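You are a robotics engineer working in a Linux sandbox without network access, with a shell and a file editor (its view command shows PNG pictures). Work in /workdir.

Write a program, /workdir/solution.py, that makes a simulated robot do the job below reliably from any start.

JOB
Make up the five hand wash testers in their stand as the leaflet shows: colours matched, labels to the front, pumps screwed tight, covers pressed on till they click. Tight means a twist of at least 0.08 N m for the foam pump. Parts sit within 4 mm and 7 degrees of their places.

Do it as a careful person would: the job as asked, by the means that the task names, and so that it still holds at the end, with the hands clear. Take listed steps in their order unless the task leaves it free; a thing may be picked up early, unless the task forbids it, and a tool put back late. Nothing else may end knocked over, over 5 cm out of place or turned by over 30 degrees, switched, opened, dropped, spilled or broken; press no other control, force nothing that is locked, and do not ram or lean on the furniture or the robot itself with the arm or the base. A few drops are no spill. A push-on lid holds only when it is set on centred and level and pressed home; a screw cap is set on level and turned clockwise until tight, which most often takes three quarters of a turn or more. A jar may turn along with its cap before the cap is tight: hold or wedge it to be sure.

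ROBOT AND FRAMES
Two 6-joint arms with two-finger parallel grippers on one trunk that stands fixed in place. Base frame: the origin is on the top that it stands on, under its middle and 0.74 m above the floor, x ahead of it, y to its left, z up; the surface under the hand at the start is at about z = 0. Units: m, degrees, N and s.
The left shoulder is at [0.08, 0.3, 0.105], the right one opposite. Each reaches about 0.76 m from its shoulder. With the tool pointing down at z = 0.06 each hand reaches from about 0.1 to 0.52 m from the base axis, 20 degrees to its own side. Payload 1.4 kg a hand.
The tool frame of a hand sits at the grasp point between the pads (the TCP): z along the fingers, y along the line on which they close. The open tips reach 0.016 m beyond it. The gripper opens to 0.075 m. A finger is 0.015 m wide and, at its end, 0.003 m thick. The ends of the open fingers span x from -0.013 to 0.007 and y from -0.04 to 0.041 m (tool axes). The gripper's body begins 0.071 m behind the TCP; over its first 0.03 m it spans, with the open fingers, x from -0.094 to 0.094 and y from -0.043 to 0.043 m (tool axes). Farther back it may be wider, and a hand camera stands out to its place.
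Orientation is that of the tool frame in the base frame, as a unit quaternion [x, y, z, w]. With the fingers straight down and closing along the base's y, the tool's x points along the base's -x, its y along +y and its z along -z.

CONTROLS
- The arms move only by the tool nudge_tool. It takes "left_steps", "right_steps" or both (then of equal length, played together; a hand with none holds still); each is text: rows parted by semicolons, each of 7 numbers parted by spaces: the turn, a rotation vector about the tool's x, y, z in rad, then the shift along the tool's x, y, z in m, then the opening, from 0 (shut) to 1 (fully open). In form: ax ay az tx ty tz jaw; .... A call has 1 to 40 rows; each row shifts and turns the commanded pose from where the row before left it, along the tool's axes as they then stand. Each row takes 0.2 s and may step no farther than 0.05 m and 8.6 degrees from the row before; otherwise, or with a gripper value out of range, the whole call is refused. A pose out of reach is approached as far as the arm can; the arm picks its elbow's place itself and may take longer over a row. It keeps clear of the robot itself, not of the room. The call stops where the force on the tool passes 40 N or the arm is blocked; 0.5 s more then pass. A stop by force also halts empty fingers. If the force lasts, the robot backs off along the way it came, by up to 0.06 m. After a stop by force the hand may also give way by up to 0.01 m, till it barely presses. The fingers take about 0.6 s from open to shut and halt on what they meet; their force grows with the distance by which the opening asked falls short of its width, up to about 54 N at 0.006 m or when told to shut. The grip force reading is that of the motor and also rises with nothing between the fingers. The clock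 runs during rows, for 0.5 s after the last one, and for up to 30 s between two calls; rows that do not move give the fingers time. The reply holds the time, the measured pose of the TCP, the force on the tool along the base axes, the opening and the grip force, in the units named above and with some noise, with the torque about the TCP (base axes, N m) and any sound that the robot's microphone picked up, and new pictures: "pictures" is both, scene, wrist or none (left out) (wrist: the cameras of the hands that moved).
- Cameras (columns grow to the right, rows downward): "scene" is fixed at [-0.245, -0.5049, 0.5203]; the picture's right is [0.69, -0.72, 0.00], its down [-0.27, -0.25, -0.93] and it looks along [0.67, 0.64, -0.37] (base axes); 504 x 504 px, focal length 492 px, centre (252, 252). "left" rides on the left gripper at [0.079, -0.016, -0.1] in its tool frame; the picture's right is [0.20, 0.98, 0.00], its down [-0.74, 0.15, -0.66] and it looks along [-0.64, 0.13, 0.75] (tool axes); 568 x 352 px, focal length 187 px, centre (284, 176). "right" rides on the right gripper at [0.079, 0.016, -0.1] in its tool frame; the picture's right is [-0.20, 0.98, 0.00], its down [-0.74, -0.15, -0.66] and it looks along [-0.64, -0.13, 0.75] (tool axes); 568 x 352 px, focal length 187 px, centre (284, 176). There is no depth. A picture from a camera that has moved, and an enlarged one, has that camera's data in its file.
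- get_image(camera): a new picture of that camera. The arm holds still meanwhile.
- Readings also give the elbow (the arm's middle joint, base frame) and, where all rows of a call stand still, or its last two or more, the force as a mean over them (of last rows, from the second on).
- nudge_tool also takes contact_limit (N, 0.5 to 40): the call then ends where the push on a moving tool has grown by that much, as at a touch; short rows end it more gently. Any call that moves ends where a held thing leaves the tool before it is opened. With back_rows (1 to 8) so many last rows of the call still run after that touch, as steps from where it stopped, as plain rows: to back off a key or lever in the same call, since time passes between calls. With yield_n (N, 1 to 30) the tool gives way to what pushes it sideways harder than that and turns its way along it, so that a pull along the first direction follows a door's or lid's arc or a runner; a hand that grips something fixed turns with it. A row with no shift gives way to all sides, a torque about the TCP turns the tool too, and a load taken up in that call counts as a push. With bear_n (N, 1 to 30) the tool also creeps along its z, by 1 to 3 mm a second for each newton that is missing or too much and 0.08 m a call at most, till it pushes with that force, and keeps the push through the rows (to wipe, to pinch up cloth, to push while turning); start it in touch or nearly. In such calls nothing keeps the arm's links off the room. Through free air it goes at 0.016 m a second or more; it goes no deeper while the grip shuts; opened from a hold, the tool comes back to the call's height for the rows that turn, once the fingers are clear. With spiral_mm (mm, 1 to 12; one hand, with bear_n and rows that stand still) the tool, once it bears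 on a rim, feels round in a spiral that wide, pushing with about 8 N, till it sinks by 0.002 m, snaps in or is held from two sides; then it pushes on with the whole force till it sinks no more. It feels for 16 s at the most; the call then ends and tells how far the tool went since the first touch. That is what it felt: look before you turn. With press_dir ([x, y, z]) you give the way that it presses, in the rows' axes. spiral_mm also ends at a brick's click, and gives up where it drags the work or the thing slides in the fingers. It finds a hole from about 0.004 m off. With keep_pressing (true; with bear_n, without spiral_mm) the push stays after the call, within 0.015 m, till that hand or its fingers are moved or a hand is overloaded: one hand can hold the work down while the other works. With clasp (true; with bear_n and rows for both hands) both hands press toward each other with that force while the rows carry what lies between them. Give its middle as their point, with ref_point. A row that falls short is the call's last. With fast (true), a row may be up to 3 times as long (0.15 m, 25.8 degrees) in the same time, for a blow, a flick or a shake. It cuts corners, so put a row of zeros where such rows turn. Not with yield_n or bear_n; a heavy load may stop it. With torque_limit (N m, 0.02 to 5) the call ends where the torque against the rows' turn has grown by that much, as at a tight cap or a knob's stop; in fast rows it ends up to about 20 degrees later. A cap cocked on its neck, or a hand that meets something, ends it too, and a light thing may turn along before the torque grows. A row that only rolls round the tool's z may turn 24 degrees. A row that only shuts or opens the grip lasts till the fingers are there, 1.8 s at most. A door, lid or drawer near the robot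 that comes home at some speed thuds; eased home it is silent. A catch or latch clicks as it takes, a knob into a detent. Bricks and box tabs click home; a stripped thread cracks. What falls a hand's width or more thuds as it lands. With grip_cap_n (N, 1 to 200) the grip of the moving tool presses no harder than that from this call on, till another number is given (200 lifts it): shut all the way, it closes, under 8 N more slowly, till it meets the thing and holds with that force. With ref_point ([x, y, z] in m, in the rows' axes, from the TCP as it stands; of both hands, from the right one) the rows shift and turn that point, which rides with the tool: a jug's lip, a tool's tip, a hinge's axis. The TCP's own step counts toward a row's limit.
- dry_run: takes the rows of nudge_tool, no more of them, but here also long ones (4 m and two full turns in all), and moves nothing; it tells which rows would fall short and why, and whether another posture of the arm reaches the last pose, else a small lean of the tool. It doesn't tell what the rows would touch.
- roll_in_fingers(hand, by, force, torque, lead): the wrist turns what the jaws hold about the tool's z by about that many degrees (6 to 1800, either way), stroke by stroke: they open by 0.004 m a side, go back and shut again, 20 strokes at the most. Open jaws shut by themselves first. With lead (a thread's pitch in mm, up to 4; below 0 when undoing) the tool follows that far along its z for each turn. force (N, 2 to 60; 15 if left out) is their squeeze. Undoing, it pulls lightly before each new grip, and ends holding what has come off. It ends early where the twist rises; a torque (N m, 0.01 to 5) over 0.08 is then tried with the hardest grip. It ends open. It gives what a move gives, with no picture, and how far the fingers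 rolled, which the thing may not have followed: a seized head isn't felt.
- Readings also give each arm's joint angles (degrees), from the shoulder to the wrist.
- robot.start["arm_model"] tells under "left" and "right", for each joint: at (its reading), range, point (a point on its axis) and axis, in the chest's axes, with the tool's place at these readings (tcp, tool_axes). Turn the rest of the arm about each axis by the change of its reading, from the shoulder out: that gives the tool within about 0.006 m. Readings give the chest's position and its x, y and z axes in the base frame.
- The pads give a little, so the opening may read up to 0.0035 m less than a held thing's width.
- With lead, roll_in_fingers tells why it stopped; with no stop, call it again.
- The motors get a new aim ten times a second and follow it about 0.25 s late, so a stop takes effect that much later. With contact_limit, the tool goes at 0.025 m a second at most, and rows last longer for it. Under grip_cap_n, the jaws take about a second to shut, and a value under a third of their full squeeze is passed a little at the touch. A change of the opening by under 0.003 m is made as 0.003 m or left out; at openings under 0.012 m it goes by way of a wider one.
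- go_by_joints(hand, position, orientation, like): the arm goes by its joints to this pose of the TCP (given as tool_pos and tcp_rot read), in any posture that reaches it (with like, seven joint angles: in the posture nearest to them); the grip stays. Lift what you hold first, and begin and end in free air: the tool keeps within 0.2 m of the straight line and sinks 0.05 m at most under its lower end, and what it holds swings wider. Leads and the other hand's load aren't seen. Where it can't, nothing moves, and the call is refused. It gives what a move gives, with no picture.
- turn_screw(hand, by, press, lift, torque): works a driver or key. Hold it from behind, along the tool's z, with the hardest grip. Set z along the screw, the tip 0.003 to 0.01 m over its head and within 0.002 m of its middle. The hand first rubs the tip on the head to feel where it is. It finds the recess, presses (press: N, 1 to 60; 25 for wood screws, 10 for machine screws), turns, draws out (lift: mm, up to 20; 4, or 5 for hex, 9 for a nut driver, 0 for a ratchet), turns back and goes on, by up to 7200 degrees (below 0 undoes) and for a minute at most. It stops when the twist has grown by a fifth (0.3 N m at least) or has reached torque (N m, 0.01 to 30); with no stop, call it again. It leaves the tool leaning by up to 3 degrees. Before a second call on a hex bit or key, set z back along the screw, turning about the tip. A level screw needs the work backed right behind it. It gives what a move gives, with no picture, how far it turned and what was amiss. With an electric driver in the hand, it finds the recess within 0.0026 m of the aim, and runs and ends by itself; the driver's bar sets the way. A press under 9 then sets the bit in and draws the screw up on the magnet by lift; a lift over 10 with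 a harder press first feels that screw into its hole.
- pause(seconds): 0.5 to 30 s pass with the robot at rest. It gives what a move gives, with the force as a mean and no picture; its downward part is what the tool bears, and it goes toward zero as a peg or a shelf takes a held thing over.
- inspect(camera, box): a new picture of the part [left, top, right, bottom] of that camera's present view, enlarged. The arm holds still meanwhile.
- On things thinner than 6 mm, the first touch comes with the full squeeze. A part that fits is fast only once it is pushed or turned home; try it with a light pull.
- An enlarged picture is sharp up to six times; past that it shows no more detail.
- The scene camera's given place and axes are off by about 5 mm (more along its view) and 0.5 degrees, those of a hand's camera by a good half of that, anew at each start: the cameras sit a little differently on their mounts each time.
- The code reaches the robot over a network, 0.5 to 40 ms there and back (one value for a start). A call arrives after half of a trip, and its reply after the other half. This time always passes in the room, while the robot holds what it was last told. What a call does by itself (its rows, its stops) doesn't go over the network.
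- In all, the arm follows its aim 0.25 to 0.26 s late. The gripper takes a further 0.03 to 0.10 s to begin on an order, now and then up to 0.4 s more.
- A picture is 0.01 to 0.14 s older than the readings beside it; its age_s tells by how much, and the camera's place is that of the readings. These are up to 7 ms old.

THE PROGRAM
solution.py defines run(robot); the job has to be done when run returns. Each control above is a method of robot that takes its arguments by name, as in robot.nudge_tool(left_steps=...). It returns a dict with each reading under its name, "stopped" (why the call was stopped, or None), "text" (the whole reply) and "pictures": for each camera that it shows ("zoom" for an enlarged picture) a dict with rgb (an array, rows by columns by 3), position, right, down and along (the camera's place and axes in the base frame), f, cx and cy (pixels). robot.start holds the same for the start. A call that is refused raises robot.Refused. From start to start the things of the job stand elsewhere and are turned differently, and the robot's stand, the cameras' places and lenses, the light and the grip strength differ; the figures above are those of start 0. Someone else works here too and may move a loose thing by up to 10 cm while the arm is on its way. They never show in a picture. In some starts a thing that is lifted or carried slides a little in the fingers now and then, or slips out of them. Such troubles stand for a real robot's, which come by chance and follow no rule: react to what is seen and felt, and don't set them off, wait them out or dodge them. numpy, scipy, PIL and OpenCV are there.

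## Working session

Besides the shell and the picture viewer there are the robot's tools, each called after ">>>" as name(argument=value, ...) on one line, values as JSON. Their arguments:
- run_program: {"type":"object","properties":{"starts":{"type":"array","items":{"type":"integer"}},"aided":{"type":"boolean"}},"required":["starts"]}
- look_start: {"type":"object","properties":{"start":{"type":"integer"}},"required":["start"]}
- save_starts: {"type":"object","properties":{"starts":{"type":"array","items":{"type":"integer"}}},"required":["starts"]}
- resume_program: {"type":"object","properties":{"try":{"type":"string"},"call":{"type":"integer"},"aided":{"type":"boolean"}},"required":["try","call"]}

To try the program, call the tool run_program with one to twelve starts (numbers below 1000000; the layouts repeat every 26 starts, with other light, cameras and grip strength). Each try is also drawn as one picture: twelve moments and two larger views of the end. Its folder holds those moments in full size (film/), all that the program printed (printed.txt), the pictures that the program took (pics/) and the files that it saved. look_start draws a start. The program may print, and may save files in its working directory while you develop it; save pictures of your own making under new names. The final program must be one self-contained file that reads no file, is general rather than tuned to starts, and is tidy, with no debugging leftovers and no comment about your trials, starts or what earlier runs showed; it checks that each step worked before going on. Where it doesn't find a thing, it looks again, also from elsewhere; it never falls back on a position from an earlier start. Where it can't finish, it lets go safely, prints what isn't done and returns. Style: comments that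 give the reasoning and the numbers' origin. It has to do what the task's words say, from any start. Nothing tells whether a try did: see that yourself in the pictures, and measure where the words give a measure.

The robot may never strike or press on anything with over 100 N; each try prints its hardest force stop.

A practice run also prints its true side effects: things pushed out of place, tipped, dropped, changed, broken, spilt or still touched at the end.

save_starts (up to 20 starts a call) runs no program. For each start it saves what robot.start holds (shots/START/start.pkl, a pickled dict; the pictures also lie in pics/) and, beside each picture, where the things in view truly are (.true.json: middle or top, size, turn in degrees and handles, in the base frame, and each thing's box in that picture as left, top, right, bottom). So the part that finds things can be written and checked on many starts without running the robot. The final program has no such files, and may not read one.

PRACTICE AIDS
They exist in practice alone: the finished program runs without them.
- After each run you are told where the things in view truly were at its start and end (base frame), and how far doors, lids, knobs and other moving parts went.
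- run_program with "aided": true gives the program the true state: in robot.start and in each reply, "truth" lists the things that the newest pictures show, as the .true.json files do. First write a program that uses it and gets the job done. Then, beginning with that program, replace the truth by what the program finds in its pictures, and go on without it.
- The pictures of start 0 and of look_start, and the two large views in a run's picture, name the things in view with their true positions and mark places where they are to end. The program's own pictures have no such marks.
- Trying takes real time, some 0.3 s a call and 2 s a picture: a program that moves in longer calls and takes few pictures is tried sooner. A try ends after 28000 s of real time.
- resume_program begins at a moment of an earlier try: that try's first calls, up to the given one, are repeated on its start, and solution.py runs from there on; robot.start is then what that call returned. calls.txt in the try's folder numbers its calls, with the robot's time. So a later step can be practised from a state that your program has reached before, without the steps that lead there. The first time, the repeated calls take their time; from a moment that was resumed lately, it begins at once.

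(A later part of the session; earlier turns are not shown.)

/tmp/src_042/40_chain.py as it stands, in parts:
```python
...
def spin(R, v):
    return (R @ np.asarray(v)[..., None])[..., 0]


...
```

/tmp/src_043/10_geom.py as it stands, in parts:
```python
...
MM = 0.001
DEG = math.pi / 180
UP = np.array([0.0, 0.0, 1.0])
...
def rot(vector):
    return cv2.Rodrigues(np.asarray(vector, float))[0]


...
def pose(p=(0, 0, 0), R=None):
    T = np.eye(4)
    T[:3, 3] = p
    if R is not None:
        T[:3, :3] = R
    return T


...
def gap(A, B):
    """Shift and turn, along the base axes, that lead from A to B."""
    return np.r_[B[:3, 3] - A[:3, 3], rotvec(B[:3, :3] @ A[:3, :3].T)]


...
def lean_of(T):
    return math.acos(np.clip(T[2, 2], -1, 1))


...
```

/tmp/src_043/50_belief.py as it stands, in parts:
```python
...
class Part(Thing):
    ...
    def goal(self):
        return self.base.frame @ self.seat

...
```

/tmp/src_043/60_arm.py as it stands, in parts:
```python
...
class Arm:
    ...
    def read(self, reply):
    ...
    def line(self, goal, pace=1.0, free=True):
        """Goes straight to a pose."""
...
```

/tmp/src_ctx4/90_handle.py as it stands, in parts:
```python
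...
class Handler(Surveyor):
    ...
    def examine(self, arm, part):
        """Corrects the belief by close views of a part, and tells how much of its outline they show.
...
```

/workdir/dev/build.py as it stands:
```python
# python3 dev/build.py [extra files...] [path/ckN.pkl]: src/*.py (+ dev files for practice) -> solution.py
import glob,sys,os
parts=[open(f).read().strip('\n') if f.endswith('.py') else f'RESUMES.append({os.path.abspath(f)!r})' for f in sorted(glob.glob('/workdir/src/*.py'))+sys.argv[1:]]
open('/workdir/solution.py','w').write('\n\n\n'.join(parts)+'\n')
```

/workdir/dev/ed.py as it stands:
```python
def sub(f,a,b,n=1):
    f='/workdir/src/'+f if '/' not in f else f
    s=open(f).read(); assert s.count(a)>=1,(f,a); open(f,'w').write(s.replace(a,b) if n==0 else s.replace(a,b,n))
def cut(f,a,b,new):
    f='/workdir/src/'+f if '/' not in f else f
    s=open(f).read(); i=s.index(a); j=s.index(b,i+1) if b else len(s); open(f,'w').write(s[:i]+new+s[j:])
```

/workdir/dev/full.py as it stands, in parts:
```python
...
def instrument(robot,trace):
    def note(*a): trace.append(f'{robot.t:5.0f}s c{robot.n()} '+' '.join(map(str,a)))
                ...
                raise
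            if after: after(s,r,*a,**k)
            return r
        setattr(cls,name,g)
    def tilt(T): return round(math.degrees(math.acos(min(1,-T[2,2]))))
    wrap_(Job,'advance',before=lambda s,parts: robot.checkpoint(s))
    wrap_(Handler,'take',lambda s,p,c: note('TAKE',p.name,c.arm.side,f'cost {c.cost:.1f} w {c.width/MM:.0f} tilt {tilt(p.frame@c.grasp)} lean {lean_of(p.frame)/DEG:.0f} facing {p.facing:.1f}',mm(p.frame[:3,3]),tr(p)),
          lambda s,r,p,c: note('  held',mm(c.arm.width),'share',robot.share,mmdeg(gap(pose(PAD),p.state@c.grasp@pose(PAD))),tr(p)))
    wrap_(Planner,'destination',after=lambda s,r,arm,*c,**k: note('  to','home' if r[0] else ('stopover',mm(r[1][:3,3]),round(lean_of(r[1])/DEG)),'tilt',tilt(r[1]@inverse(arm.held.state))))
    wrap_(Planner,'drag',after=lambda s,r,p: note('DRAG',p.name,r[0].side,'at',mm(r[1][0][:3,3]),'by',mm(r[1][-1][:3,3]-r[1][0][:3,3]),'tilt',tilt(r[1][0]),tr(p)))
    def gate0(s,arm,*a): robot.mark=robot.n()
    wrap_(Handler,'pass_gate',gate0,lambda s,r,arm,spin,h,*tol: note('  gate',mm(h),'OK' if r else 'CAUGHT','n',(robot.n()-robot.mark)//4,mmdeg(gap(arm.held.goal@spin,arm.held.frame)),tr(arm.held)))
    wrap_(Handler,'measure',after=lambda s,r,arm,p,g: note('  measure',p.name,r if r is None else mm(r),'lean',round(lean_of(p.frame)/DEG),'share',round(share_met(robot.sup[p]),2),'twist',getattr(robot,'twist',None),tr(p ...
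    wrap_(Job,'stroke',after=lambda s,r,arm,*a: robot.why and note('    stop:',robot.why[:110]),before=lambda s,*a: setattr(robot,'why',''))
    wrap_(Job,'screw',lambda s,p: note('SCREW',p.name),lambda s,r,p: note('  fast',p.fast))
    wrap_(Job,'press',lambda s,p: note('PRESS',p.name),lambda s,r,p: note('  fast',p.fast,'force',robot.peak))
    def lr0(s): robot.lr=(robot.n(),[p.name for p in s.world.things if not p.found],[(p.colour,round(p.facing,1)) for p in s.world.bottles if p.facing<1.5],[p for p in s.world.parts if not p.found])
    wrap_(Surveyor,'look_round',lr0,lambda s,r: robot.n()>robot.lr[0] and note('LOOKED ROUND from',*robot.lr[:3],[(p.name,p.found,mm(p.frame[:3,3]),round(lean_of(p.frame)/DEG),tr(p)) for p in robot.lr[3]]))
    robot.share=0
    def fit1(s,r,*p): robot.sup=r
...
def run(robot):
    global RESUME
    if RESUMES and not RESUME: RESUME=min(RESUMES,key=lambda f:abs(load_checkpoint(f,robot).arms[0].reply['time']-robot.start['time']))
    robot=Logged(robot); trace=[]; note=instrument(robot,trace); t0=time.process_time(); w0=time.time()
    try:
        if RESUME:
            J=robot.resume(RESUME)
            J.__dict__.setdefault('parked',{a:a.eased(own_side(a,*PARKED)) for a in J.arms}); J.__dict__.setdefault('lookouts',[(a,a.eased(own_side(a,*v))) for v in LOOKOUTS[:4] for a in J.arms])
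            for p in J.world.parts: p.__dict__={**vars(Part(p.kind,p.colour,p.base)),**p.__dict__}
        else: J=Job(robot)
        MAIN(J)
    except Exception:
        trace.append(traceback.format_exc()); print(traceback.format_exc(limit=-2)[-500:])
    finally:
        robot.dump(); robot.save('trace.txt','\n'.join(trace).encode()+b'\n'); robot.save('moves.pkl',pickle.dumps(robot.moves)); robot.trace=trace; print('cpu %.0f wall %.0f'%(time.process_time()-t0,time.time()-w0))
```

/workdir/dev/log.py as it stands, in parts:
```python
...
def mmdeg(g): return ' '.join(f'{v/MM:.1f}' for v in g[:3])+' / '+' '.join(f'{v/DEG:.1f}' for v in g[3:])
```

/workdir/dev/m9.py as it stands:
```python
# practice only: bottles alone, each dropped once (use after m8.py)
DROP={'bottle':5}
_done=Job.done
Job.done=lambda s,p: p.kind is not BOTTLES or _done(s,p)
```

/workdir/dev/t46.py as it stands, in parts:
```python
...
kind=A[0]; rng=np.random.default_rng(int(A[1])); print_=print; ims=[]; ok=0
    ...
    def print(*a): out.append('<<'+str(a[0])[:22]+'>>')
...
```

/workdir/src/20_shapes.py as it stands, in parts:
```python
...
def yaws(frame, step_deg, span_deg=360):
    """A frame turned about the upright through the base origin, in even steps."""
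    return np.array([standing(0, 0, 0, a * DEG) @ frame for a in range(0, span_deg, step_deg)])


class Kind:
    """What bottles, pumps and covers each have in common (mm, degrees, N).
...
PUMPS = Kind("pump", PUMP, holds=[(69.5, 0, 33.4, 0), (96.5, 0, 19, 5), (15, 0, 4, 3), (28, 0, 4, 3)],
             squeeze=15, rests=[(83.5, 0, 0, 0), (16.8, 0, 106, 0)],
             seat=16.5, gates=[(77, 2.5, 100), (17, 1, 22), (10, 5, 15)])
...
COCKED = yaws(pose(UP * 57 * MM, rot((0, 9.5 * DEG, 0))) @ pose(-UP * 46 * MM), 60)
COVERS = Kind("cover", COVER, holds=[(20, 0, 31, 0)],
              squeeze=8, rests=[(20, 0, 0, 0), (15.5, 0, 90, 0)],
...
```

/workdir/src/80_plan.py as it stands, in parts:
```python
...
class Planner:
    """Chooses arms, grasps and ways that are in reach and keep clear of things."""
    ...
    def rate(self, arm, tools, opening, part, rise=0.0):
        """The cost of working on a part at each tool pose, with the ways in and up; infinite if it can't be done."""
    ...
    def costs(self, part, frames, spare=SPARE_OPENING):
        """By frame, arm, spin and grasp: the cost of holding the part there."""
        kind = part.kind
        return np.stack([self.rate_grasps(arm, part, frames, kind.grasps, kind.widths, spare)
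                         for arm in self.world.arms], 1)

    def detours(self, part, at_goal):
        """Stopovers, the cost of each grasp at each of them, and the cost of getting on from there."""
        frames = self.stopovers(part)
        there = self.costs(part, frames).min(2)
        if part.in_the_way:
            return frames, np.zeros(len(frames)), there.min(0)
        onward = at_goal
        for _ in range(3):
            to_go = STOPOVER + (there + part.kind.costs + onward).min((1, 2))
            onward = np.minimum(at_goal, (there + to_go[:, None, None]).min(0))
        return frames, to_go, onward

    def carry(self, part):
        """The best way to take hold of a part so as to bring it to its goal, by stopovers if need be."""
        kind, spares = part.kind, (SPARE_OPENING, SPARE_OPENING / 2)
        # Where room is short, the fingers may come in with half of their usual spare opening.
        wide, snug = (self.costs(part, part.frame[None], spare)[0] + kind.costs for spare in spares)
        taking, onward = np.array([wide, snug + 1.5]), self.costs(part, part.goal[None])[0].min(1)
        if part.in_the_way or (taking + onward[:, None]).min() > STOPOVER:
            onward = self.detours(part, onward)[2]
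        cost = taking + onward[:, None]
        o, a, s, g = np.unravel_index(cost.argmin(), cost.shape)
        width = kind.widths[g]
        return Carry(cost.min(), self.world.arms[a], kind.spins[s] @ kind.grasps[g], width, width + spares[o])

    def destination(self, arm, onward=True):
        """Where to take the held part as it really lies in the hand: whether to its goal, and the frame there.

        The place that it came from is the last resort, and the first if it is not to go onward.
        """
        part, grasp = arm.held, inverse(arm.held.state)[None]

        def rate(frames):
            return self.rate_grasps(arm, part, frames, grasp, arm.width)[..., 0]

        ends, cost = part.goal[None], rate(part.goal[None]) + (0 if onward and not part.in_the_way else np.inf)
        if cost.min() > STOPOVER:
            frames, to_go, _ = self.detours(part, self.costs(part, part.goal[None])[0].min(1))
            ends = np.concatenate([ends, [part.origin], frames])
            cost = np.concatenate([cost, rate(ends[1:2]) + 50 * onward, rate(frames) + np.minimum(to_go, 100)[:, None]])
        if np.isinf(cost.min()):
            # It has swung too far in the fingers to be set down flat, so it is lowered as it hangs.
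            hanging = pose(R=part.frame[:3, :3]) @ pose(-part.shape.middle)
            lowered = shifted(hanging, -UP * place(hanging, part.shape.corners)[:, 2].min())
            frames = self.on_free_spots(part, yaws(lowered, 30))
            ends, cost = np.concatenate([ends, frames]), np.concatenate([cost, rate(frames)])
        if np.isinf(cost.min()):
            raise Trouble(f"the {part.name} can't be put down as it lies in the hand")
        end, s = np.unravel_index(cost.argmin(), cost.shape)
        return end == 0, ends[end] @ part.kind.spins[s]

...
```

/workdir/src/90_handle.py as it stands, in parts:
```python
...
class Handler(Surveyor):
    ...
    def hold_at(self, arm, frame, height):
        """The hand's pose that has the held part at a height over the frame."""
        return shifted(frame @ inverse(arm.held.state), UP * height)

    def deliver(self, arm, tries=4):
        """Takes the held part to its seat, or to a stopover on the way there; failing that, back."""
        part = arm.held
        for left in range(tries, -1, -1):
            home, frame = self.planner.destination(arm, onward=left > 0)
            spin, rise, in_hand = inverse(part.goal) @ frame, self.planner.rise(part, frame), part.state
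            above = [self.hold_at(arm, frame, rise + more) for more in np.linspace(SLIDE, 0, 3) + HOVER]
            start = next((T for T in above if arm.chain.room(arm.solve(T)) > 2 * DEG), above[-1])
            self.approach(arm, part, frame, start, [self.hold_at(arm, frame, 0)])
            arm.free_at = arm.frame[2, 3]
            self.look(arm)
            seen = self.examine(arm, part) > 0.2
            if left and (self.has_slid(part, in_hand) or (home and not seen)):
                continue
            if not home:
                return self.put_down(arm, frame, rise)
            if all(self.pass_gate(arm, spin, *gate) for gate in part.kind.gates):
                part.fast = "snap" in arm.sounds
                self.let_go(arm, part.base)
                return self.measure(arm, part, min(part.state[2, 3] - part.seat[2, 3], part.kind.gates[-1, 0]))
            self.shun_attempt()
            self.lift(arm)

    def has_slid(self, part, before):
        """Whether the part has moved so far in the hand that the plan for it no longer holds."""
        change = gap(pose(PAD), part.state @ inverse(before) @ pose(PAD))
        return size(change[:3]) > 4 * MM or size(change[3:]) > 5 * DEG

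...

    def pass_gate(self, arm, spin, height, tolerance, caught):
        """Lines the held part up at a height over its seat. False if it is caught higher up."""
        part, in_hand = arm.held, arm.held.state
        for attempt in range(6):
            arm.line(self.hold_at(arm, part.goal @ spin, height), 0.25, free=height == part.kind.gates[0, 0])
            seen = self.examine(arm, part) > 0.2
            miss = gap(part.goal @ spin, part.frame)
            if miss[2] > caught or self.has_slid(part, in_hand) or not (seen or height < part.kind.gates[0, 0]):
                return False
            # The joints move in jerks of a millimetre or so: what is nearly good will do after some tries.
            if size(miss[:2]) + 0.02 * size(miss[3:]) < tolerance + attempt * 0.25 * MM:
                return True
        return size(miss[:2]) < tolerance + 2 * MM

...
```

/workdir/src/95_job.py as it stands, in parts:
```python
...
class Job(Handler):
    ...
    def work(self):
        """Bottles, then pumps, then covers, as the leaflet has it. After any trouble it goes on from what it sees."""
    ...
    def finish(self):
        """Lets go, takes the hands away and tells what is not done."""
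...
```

>>> resume_program(try="043_start2007", call=581, aided=true)

```text
start 2007: the program ran to its end; ended at 896 s after 133 calls; force stops 0; side effects: none; picture: runs/046_start2007/film.png
truly, at the start (base frame, m): tester stand middle [0.221, 0.167, 0.017], turned -82.0 degrees; tester bottle middle [0.322, 0.031, 0.044], turned -83.0 degrees; tester bottle middle [0.408, 0.476, 0.044], turned 136.0 degrees; tester bottle middle [0.422, 0.212, 0.044], turned 159.0 degrees; tester bottle middle [0.39, 0.401, 0.044], turned 122.0 degrees; tester bottle middle [0.258, 0.41, 0.044], turned 110.0 degrees; foam pump middle [0.408, 0.051, 0.065], turned -90.0 degrees; pump cover middle [0.393, 0.309, 0.017], turned 66.0 degrees; foam pump middle [0.407, -0.169, 0.022], turned -126.0 degrees; pump cover middle [0.357, 0.24, 0.017], turned 78.0 degrees; foam pump middle [0.408, 0.101, 0.065], turned 10.0 degrees; pump cover middle [0.333, 0.332, 0.017], turned 72.0 degrees; foam pump middle [0.409, 0.001, 0.065], turned 60.0 degrees; pump cover middle [0.341, 0.182, 0.017], turned 56.0 degrees; foam pump middle [0.409, -0.049, 0.065], turned 110.0 degrees; pump cover middle [0.322, 0.495, 0.017], turned -103.0 degrees
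truly, at the end (base frame, m): tester stand middle [0.221, 0.167, 0.017], turned -82.0 degrees; tester bottle middle [0.2, 0.317, 0.052], turned -82.0 degrees; tester bottle middle [0.211, 0.243, 0.052], turned -83.0 degrees; tester bottle middle [0.221, 0.167, 0.052], turned -83.0 degrees; tester bottle middle [0.231, 0.092, 0.052], turned -82.0 degrees; tester bottle middle [0.241, 0.016, 0.052], turned -82.0 degrees; foam pump middle [0.412, 0.051, 0.065], turned -88.0 degrees; pump cover middle [0.439, 0.337, 0.017], turned 67.0 degrees; foam pump middle [0.407, -0.169, 0.022], turned -126.0 degrees; pump cover middle [0.357, 0.24, 0.017], turned 78.0 degrees; foam pump middle [0.41, 0.1, 0.065], turned 12.0 degrees; pump cover middle [0.333, 0.332, 0.017], turned 72.0 degrees; foam pump middle [0.414, 0.001, 0.065], turned 62.0 degrees; pump cover middle [0.341, 0.182, 0.017], turned 56.0 degrees; foam pump middle [0.416, -0.049, 0.065], turned 112.0 degrees; pump cover middle [0.321, 0.497, 0.017], turned -102.0 degrees
the rack has been moved
All five testers are made up.
cpu 45 wall 183
```

>>> resume_program(try="043_start2011", call=659, aided=true)

```text
start 2011: the program ran to its end; ended at 1001 s after 134 calls; force stops 0; side effects: none; picture: runs/047_start2011/film.png
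truly, at the start (base frame, m): tester stand middle [0.153, 0.031, 0.017], turned -95.0 degrees; tester bottle middle [0.362, 0.189, 0.044], turned -78.0 degrees; tester bottle middle [0.368, 0.378, 0.044], turned 106.0 degrees; tester bottle middle [0.259, -0.016, 0.044], turned 34.0 degrees; tester bottle middle [0.524, 0.372, 0.044], turned -10.0 degrees; tester bottle middle [0.171, 0.326, 0.044], turned -73.0 degrees; pump cover middle [0.257, 0.233, 0.017], turned 110.0 degrees; foam pump middle [0.363, -0.254, 0.022], turned 138.0 degrees; pump cover middle [0.264, 0.153, 0.017], turned 111.0 degrees; pump cover middle [0.354, 0.275, 0.017], turned 91.0 degrees; foam pump middle [0.356, -0.112, 0.065], turned 59.0 degrees; pump cover middle [0.252, 0.092, 0.017], turned 76.0 degrees; foam pump middle [0.355, -0.162, 0.065], turned 109.0 degrees; pump cover middle [0.3, 0.37, 0.017], turned 82.0 degrees; name card middle [0.352, -0.377, 0.021], turned -91.0 degrees; figure nine tile middle [0.306, -0.362, 0.032], turned -91.0 degrees
truly, at the end (base frame, m): tester stand middle [0.153, 0.031, 0.017], turned -95.0 degrees; tester bottle middle [0.165, 0.183, 0.052], turned -96.0 degrees; tester bottle middle [0.159, 0.107, 0.052], turned -95.0 degrees; tester bottle middle [0.153, 0.032, 0.052], turned -94.0 degrees; tester bottle middle [0.147, -0.044, 0.052], turned -94.0 degrees; tester bottle middle [0.141, -0.12, 0.052], turned -95.0 degrees; foam pump middle [0.358, -0.062, 0.065], turned -92.0 degrees; foam pump middle [0.363, -0.254, 0.022], turned 138.0 degrees; pump cover middle [0.264, 0.153, 0.017], turned 111.0 degrees; foam pump middle [0.358, -0.012, 0.065], turned 9.0 degrees; foam pump middle [0.356, -0.112, 0.065], turned 59.0 degrees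; pump cover middle [0.252, 0.092, 0.017], turned 76.0 degrees; foam pump middle [0.355, -0.162, 0.065], turned 109.0 degrees; pump cover middle [0.3, 0.37, 0.017], turned 82.0 degrees; figure four tile middle [0.261, -0.333, 0.032], turned -91.0 degrees; figure nine tile middle [0.259, -0.389, 0.032], turned -91.0 degrees
All five testers are made up.
cpu 31 wall 150
```

```bash
cd /workdir; cut -c1-200 runs/046_start2007/trace.txt | head -14; grep -h "DRAG\|TRUE NEW" runs/045_start2006/trace.txt runs/047_start2011/trace.txt | cut -c1-160; cat runs/043_*/trace.txt | grep '!!' | grep -v "DROP\|no hand" | cut -c1-170; grep -B6 -A3 "slipped out\|left the tool" runs/043_start2012/trace.txt | cut -c1-170
```

```text
    0s c581 DRAG pink bottle right at [356.2, -26.3, 55.0] by [-47.6, 36.5, 0.0] tilt 5 true-est [-5.4, -10.9, 27.4] z0.024 yaw-167.0 tilt87
  753s c583    shift left [280.9, 168.8, 269.1]
  756s c589   RELOCATE pink bottle 0.3 False
  759s c593   RELOCATE pink bottle 0.28 False
  768s c599   TRUE NEW tester bottle [339.0, -43.0, 16.0] -167.0 90
  768s c599   TRUE NEW pump cover [321.0, 497.0, 17.0] -102.0 0
  768s c601   FLIP pink bottle -1.0 true-est [1.5, 3.2, 0.0] z0.016 yaw-167.0 tilt90
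  768s c601 LOOKED ROUND from 598 ['pink bottle'] [('pink', np.float32(1.4))] [('pink bottle', True, [328.1, -4.0, 16.0], 90, 'true-est [1.5, 3.2, 0.0] z0.016 yaw-167.0 tilt90')]
  768s c601 TAKE pink bottle right cost 15.2 w 46 tilt 10 lean 90 facing 2.5 [328.1, -4.0, 16.0] true-est [1.5, 3.2, 0.0] z0.016 yaw-167.0 tilt90
  790s c619   TRUE NEW foam pump [412.0, 51.0, 65.0] -88.0 0
  790s c619   TRUE NEW foam pump [414.0, 1.0, 65.0] 62.0 0
  790s c619   TRUE NEW foam pump [416.0, -49.0, 65.0] 112.0 0
  790s c621   held 45.6 share 0.74 -1.0 -0.2 1.7 / 0.2 0.1 -0.0 true-est [0.1, 3.1, 1.2] z0.03 yaw-167.0 tilt90
  790s c621   to ('stopover', [310.0, -47.0, 16.0], 90) tilt 10
    0s c575 DRAG yellow bottle left at [182.8, 277.7, 49.1] by [-11.7, -89.2, 0.0] tilt 15 true-est [1.1, -0.5, -0.9] z0.016 yaw-96.0 tilt90
  741s c593   TRUE NEW tester bottle [150.0, 191.0, 16.0] -96.0 90
  813s c649   TRUE NEW tester bottle [436.0, 261.0, 44.0] 149.0 0
    0s c659 DRAG blue bottle left at [578.2, 374.5, 62.4] by [-89.2, -11.7, 0.0] tilt 35 true-est [-2.0, 0.8, 0.4] z0.023 yaw-25.0 tilt90
  876s c676   TRUE NEW tester bottle [492.0, 366.0, 23.0] -25.0 90
  876s c676   TRUE NEW foam pump [358.0, -62.0, 65.0] -92.0 0
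  413s c278 !! follow the left arm was held up
  296s c210 !! follow the left arm was held up
  523s c384 !! take the yellow bottle is not as it was
  339s c273 !! take the pink bottle is not as it was
  730s c566 !! send the right arm stopped: stopped in row 4 (right hand): the held thing left the tool; the commanded pose is now the measured one
  451s c311 !! send the left arm stopped: stopped in row 18 (left hand): the held thing left the tool; the commanded pose is now the measured one
  455s c314 !! send the blue bottle has slipped out
  410s c285 TAKE blue bottle left cost 5.3 w 46 tilt 38 lean 68 facing 3.0 [446.7, 93.0, 13.1] true-est [2.4, -1.5, 0.7] z0.03 yaw-88.0 tilt68
  422s c287    shift right [182.3, -171.0, 271.2]
  438s c306     slid 7.3 0.9 13.5 / -0.8 -3.0 1.3 share 0.64 true-est [3.6, -1.6, 0.2] z0.031 yaw-86.0 tilt69
  438s c306   held 45.5 share 0.64 7.2 0.9 13.3 / -0.9 -3.1 1.2 true-est [3.6, -1.6, 0.2] z0.031 yaw-86.0 tilt69
  438s c306   to ('stopover', [200.0, 76.0, 0.0], 0) tilt 33
  447s c308    shift right [280.6, -168.9, 264.4]
  451s c311 !! send the left arm stopped: stopped in row 18 (left hand): the held thing left the tool; the commanded pose is now the measured one
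  455s c314 !! send the blue bottle has slipped out
  457s c316   TRUE NEW tester bottle [193.0, 81.0, 44.0] -37.0 0
  457s c318   FLIP blue bottle -1.0 true-est [3.2, -2.4, 0.7] z0.044 yaw-37.0 tilt0
  465s c323    shift left [279.2, 299.5, 360.3]
```

```bash
cd /workdir && cat > /tmp/e3.py <<'EOF'
exec(open('/workdir/dev/ed.py').read())
sub('20_shapes.py','''COVERS = Kind(''','''# A pump has room to pass the neck's mouth, 70 mm over its tip when it is home, while it leans by 10 degrees.
ASLANT = yaws(pose(UP * 70 * MM, rot((0, 10 * DEG, 0))) @ pose(-UP * 70 * MM), 30)
COVERS = Kind(''')
sub('80_plan.py','''    def detours(self, part, at_goal):''','''    def arrivals(self, part):
        """The frames in which a part may get onto its base, and their costs.

        A pump that was taken lying needs a nearly level hand. If its neighbours forbid that, it goes in aslant.
        """
        postures = [np.eye(4), *ASLANT] if part.kind is PUMPS and not part.upright else [np.eye(4)]
        return part.goal @ np.array(postures), 30.0 * (np.arange(len(postures)) > 0)

    def at_goal(self, part):
        """By arm and grasp: the cost of setting the part on its base."""
        frames, extra = self.arrivals(part)
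        return (self.costs(part, frames).min(2) + extra[:, None, None]).min(0)

    def detours(self, part, at_goal):''')
sub('80_plan.py','''np.array([wide, snug + 1.5]), self.costs(part, part.goal[None])[0].min(1)''','''np.array([wide, snug + 1.5]), self.at_goal(part)''')
sub('80_plan.py','''        ends, cost = part.goal[None], rate(part.goal[None]) + (0 if onward and not part.in_the_way else np.inf)
''','''        ends, extra = self.arrivals(part)
        cost = rate(ends) + (extra[:, None] if onward and not part.in_the_way else np.inf)
''')
sub('80_plan.py','''            frames, to_go, _ = self.detours(part, self.costs(part, part.goal[None])[0].min(1))
            ends = np.concatenate([ends, [part.origin], frames])
            cost = np.concatenate([cost, rate(ends[1:2]) + 50 * onward, rate(frames) + np.minimum(to_go, 100)[:, None]])
''','''            frames, to_go, _ = self.detours(part, self.at_goal(part))
            ends = np.concatenate([ends, [part.origin], frames])
            back = rate(part.origin[None]) + 70 * onward
            cost = np.concatenate([cost, back, rate(frames) + np.minimum(to_go, 100)[:, None]])
''')
sub('80_plan.py','''        return end == 0, ends[end]''','''        return end < len(extra), ends[end]''')
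sub('80_plan.py',"if part.kind is PUMPS and not part.upright else [np.eye(4)]","if part.kind is PUMPS else [np.eye(4)]")
cut('90_handle.py','    def pass_gate(','            # The joints move in jerks','''    def pass_gate(self, arm, posture, height, tolerance, caught):
        """Lines the held part up, in a posture from its seat, at a height over that. False if it is caught higher up."""
        part, in_hand, gate = arm.held, arm.held.state, posture @ pose(UP * height)
        for attempt in range(6):
            arm.line(self.hold_at(arm, part.goal @ gate, 0), 0.25, free=height == part.kind.gates[0, 0])
            seen = self.examine(arm, part) > 0.2
            miss = gap(part.goal @ gate, part.frame)
            if height + miss[2] > caught or self.has_slid(part, in_hand) or not (seen or height < part.kind.gates[0, 0]):
                return False
''')
sub('90_handle.py','''            spin, rise, in_hand = inverse''','''            posture, rise, in_hand = inverse''')
sub('90_handle.py','''self.pass_gate(arm, spin, *gate)''','''self.pass_gate(arm, posture, *gate)''')
sub('90_handle.py','''"""Lines the held part up, in a posture from its seat, at a height over that. False if it is caught higher up."""''','''"""Lines the held part up at a height over its seat, in that posture. False if it is caught higher up."""''')
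sub('90_handle.py','''            if height + miss[2] > caught or self.has_slid(part, in_hand) or not (seen or height < part.kind.gates[0, 0]):''','''            if height + miss[2] > caught or self.has_slid(part, in_hand) or (outside and not seen):''')
sub('90_handle.py','''        for attempt in range(6):
            arm.line(self.hold_at(arm, part.goal @ gate, 0), 0.25, free=height == part.kind.gates[0, 0])''','''        outside = height == part.kind.gates[0, 0]
        for attempt in range(6):
            arm.line(self.hold_at(arm, part.goal @ gate, 0), 0.25, free=outside)''')
sub('/workdir/dev/full.py','mmdeg(gap(arm.held.goal@spin,arm.held.frame))','mmdeg(gap(arm.held.goal@spin@pose(UP*h),arm.held.frame))')
sub('/workdir/dev/full.py',"note('  to','home' if r[0] else","note('  to',f'home lean {lean_of(r[1])/DEG:.0f}' if r[0] else")
EOF
python3 /tmp/e3.py && awk 'length>120{print FILENAME":"FNR":"length}' src/*.py; python3 dev/t46.py p 12 22 3 8 16 21 2>&1 | cut -c1-200 & python3 dev/t46.py p 14 16 | cut -c1-200; wait; grep -l "lean 10[0-9]\|lean 9[0-9]" runs/042_*/trace.txt | tr '\n' ' '; grep -A7 "TAKE.*pump.*lean \(9\|10\)[0-9]" runs/042_start1027/trace.txt | grep "TAKE\|to " | cut -c1-120
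```

```text
3 L 15 True 14s pl44.5 > pr36.5 home t56 s12
8 L 4 True 14s pr45.1 > pr38.1 home t55 s12
16 L 14 True 11s pr67.7 > pr59.7 home t60 s12
21 L 6 True 12s pl45.5 > pr36.9 home t55 s12
ok 4 of 22
ok 16 of 16
runs/042_start1027/trace.txt runs/042_start1028/trace.txt runs/042_start1029/trace.txt runs/042_start1033/trace.txt runs/042_start1034/trace.txt   431s c340 TAKE green pump left cost 9.9 w 33 tilt 22 lean 108 facing 0.0 [466.6, 67.9, 37.3] 
  449s c358   to ('stopover', [142.6, -10.1, 36.0], 106) tilt 22
  466s c372 TAKE green pump right cost 4.5 w 33 tilt 37 lean 107 facing 0.0 [134.9, -14.9, 37.8] 
  487s c388   to home tilt 69
```

```bash
cd /workdir && for r in 1027 1028 1029 1033; do grep "TAKE.*pump.*lean \(9\|10\)[0-9]" runs/042_start$r/trace.txt | tail -1 | cut -c1-80; done; cat > dev/m10.py <<'EOF'
# practice only: one lying pump goes in aslant and is screwed
_arr=Planner.arrivals
Planner.arrivals=lambda s,p:(lambda f,e:(f,(30-e) if len(e)>1 else e))(*_arr(s,p))
def MAIN(J):
    p=[p for p in J.world.pumps if not p.upright]; J.world.bottles=[]; J.world.pumps=J.world.parts=p; J.world.covers=[]
    J.work(); J.finish()
EOF
```

```text
  466s c372 TAKE green pump right cost 4.5 w 33 tilt 37 lean 107 facing 0.0 [134
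  319s c274 TAKE yellow pump left cost 6.1 w 33 tilt 37 lean 107 facing 0.0 [350
  363s c338 TAKE yellow pump right cost 12.5 w 33 tilt 36 lean 93 facing 0.0 [41
  365s c336 TAKE yellow pump right cost 4.8 w 33 tilt 36 lean 91 facing 0.0 [134
```

```bash
cd /workdir && ls runs/042_start1027/ck372.pkl runs/042_start1028/ck274.pkl runs/042_start1033/ck336.pkl && python3 dev/build.py dev/log.py dev/full.py dev/m10.py runs/042_start1027/ck372.pkl runs/042_start1028/ck274.pkl runs/042_start1033/ck336.pkl
```

```text
runs/042_start1027/ck372.pkl
runs/042_start1028/ck274.pkl
runs/042_start1033/ck336.pkl
```

>>> resume_program(try="042_start1027", call=372, aided=true)

```text
start 1027: the program ran to its end; ended at 644 s after 126 calls; force stops 0; side effects: none; picture: runs/048_start1027/film.png
truly, at the start (base frame, m): tester stand middle [0.288, 0.056, 0.017], turned -78.0 degrees; tester bottle middle [0.559, 0.341, 0.044], turned 144.0 degrees; tester bottle middle [0.42, 0.41, 0.044], turned -84.0 degrees; tester bottle middle [0.489, 0.199, 0.044], turned 112.0 degrees; tester bottle middle [0.487, 0.31, 0.044], turned 90.0 degrees; tester bottle middle [0.263, 0.355, 0.044], turned -14.0 degrees; foam pump middle [0.442, -0.078, 0.065], turned -78.0 degrees; pump cover middle [0.399, 0.231, 0.017], turned 94.0 degrees; pump cover middle [0.4, 0.115, 0.017], turned 75.0 degrees; foam pump middle [0.511, 0.083, 0.022], turned 62.0 degrees; pump cover middle [0.388, 0.3, 0.017], turned 96.0 degrees; foam pump middle [0.452, -0.127, 0.065], turned 72.0 degrees; pump cover middle [0.434, 0.047, 0.017], turned -40.0 degrees; foam pump middle [0.463, -0.176, 0.065], turned 122.0 degrees; pump cover middle [0.354, 0.382, 0.017], turned 81.0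 degrees; figure four tile middle [0.41, -0.328, 0.032], turned -90.0 degrees
truly, at the end (base frame, m): tester stand middle [0.288, 0.056, 0.017], turned -78.0 degrees; tester bottle middle [0.256, 0.204, 0.052], turned -78.0 degrees; tester bottle middle [0.272, 0.129, 0.052], turned -78.0 degrees; tester bottle middle [0.288, 0.056, 0.052], turned -78.0 degrees; tester bottle middle [0.305, -0.018, 0.052], turned -79.0 degrees; tester bottle middle [0.322, -0.093, 0.052], turned -77.0 degrees; foam pump middle [0.442, -0.078, 0.065], turned -78.0 degrees; pump cover middle [0.399, 0.231, 0.017], turned 94.0 degrees; foam pump middle [0.473, -0.225, 0.065], turned -28.0 degrees; pump cover middle [0.4, 0.115, 0.017], turned 75.0 degrees; foam pump middle [0.288, 0.056, 0.075], turned -91.0 degrees; pump cover middle [0.388, 0.3, 0.017], turned 96.0 degrees; foam pump middle [0.452, -0.127, 0.065], turned 72.0 degrees; pump cover middle [0.434, 0.047, 0.017], turned -40.0 degrees; foam pump middle [0.463, -0.176, 0.065], turned 122.0 degrees; pump cover middle [0.354, 0.382, 0.017], turned 81.0 degrees
All five testers are made up.
cpu 13 wall 152
```

>>> resume_program(try="042_start1028", call=274, aided=true)

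```text
start 1028: the program ran to its end; ended at 493 s after 114 calls; force stops 0; side effects: none; picture: runs/049_start1028/film.png
truly, at the start (base frame, m): tester stand middle [0.205, 0.035, 0.017], turned -91.0 degrees; tester bottle middle [0.422, 0.324, 0.044], turned -78.0 degrees; tester bottle middle [0.236, 0.381, 0.044], turned 112.0 degrees; tester bottle middle [0.407, 0.122, 0.044], turned -87.0 degrees; tester bottle middle [0.488, 0.376, 0.044], turned 133.0 degrees; tester bottle middle [0.402, 0.24, 0.044], turned 37.0 degrees; foam pump middle [0.361, -0.062, 0.065], turned -93.0 degrees; pump cover middle [0.276, 0.229, 0.017], turned 82.0 degrees; foam pump middle [0.365, -0.256, 0.022], turned 34.0 degrees; pump cover middle [0.283, 0.173, 0.017], turned 69.0 degrees; foam pump middle [0.363, -0.012, 0.065], turned 7.0 degrees; pump cover middle [0.317, 0.293, 0.017], turned 74.0 degrees; foam pump middle [0.358, -0.112, 0.065], turned 57.0 degrees; pump cover middle [0.331, 0.102, 0.017], turned 75.0 degrees; foam pump middle [0.356, -0.162, 0.065], turned 107.0 degrees; pump cover middle [0.352, 0.376, 0.017], turned 159.0 degrees
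truly, at the end (base frame, m): tester stand middle [0.205, 0.035, 0.017], turned -91.0 degrees; tester bottle middle [0.206, 0.187, 0.052], turned -91.0 degrees; tester bottle middle [0.205, 0.111, 0.052], turned -90.0 degrees; tester bottle middle [0.205, 0.035, 0.052], turned -90.0 degrees; tester bottle middle [0.204, -0.04, 0.052], turned -90.0 degrees; foam pump middle [0.361, -0.062, 0.065], turned -93.0 degrees; pump cover middle [0.276, 0.229, 0.017], turned 82.0 degrees; foam pump middle [0.205, 0.111, 0.075], turned 71.0 degrees; pump cover middle [0.283, 0.173, 0.017], turned 69.0 degrees; foam pump middle [0.363, -0.012, 0.065], turned 7.0 degrees; pump cover middle [0.317, 0.293, 0.017], turned 74.0 degrees; foam pump middle [0.358, -0.112, 0.065], turned 57.0 degrees; pump cover middle [0.331, 0.102, 0.017], turned 75.0 degrees; foam pump middle [0.356, -0.162, 0.065], turned 107.0 degrees; pump cover middle [0.352, 0.376, 0.017], turned 159.0 degrees; figure four tile middle [0.31, -0.328, 0.032], turned -90.0 degrees
All five testers are made up.
cpu 13 wall 146
```

```bash
cd /workdir && for r in runs/048_* runs/049_*; do grep -v "shift\|stop:" $r/trace.txt | cut -c1-165; done
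```

```text
    0s c372 TAKE green pump right cost 3.3 w 33 tilt 37 lean 107 facing 0.0 [134.9, -14.9, 37.8] true-est [-1.1, 0.3, -0.6] z0.022 yaw-85.0 tilt106
  484s c388   held 32.3 share 0.56 1.1 -0.5 0.4 / 0.3 -1.7 -0.3 true-est [-1.3, -1.1, -0.4] z0.04 yaw-88.0 tilt106
  484s c388   to home lean 10 tilt 59
  496s c401   gate 77.0 OK n 1 -0.2 -1.6 -1.2 / -0.1 0.2 -0.1 true-est [-1.6, -0.7, -0.6] z0.151 yaw-85.0 tilt10
  507s c419   gate 17.0 OK n 4 -1.6 0.5 0.4 / -0.0 0.0 0.6 true-est [-1.2, 0.4, -1.1] z0.093 yaw-84.0 tilt9
  509s c422   gate 10.0 OK n 0 1.2 2.4 4.0 / 0.4 -0.4 0.1 true-est [-0.8, 0.3, -0.8] z0.09 yaw-85.0 tilt9
  513s c427   measure green pump 11.8 lean 10 share 0.74 twist -0.02 true-est [-0.8, 0.3, -0.7] z0.087 yaw-84.0 tilt10
  513s c427 SCREW green pump
  533s c442   measure green pump 4.6 lean 1 share 0.79 twist 0.04 true-est [-1.6, -0.8, -0.2] z0.081 yaw180.0 tilt0
  548s c449   measure green pump 3.7 lean 1 share 0.84 twist 0.06 true-est [-1.2, 0.1, -0.4] z0.08 yaw62.0 tilt0
  564s c456   measure green pump 3.1 lean 1 share 0.86 twist 0.02 true-est [-1.2, 0.2, -0.7] z0.079 yaw-50.0 tilt0
  580s c463   measure green pump 2.1 lean 1 share 0.83 twist 0.02 true-est [-1.2, -0.6, -0.7] z0.078 yaw-170.0 tilt0
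  595s c470   measure green pump 1.0 lean 1 share 0.84 twist -0.02 true-est [-0.3, -0.2, -0.7] z0.077 yaw72.0 tilt0
  611s c477   measure green pump 0.1 lean 1 share 0.84 twist 0.04 true-est [-1.1, -0.0, -0.7] z0.076 yaw-47.0 tilt0
  625s c484   measure green pump -0.3 lean 1 share 0.75 twist 0.01 true-est [-0.8, 0.4, -1.4] z0.075 yaw-88.0 tilt0
  635s c492   measure green pump 0.0 lean 0 share 0.8 twist 0.03 true-est [-1.0, 0.3, -1.7] z0.075 yaw-91.0 tilt0
  639s c494   fast True
  644s c498 END []
    0s c274 TAKE yellow pump left cost 4.6 w 33 tilt 27 lean 107 facing 0.0 [350.4, 168.5, 36.8] true-est [0.3, -0.5, 0.1] z0.022 yaw122.0 tilt106
  342s c293   held 32.1 share 0.65 0.5 -0.1 -0.4 / 0.1 -0.2 0.2 true-est [-0.7, -2.3, 0.3] z0.039 yaw122.0 tilt106
  342s c293   to home lean 10 tilt 70
  352s c303   gate 77.0 OK n 1 -0.7 1.7 -0.3 / 0.4 0.1 0.4 true-est [-1.2, -3.0, -0.4] z0.152 yaw63.0 tilt10
  363s c323   gate 17.0 OK n 5 -0.1 -1.0 0.6 / -1.2 0.4 0.0 true-est [-1.6, -3.5, -0.4] z0.094 yaw63.0 tilt8
  365s c327   gate 10.0 OK n 1 0.8 -2.1 0.3 / -1.9 -0.0 -0.2 true-est [-1.1, -3.3, -0.3] z0.087 yaw63.0 tilt8
  370s c332   measure yellow pump 5.8 lean 1 share 0.81 twist 0.01 true-est [-1.6, -3.4, -1.3] z0.081 yaw70.0 tilt0
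  370s c332 SCREW yellow pump
  392s c346   measure yellow pump 4.8 lean 1 share 0.74 twist 0.0 true-est [-0.1, -3.4, -1.3] z0.08 yaw-75.0 tilt0
  413s c353   measure yellow pump 3.3 lean 0 share 0.77 twist 0.04 true-est [-0.1, -3.6, -0.8] z0.079 yaw119.0 tilt0
  430s c359   measure yellow pump 2.0 lean 0 share 0.81 twist -0.02 true-est [-0.3, -3.6, -1.5] z0.077 yaw-45.0 tilt0
  450s c366   measure yellow pump 0.6 lean 0 share 0.8 twist 0.02 true-est [-0.5, -3.9, -1.0] z0.076 yaw150.0 tilt0
  468s c374   measure yellow pump -0.1 lean 0 share 0.82 twist -0.03 true-est [-0.8, -2.7, -1.4] z0.075 yaw69.0 tilt0
  484s c382   measure yellow pump -0.0 lean 1 share 0.79 twist -0.02 true-est [-0.9, -2.7, -1.4] z0.075 yaw71.0 tilt0
  487s c384   fast True
  493s c388 END []
```

```bash
cd /workdir && python3 - <<'EOF'
exec(open('/workdir/dev/ed.py').read())
s=open('/workdir/dev/full.py').read()
if 'maxrss' not in s:
    sub('/workdir/dev/full.py',"print('cpu %.0f wall %.0f'%(time.process_time()-t0,time.time()-w0))","print('cpu %.0f wall %.0f MB %d'%(time.process_time()-t0,time.time()-w0,__import__('resource').getrusage(0).ru_maxrss>>10))")
EOF
grep -n "def arrivals" -A14 src/80_plan.py | head -20; awk 'length>120{print FILENAME":"FNR":"length}' src/*.py; cp -r src /tmp/src_050; python3 dev/build.py dev/log.py dev/full.py dev/m8.py dev/m9.py && python3 -c "import ast;ast.parse(open('solution.py').read())"
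```

```text
161:    def arrivals(self, part):
162-        """The frames in which a part may get onto its base, and their costs.
163-
164-        A pump that was taken lying needs a nearly level hand. If its neighbours forbid that, it goes in aslant.
165-        """
166-        postures = [np.eye(4), *ASLANT] if part.kind is PUMPS else [np.eye(4)]
167-        return part.goal @ np.array(postures), 30.0 * (np.arange(len(postures)) > 0)
168-
169-    def at_goal(self, part):
170-        """By arm and grasp: the cost of setting the part on its base."""
171-        frames, extra = self.arrivals(part)
172-        return (self.costs(part, frames).min(2) + extra[:, None, None]).min(0)
173-
174-    def detours(self, part, at_goal):
175-        """Stopovers, the cost of each grasp at each of them, and the cost of getting on from there."""
```

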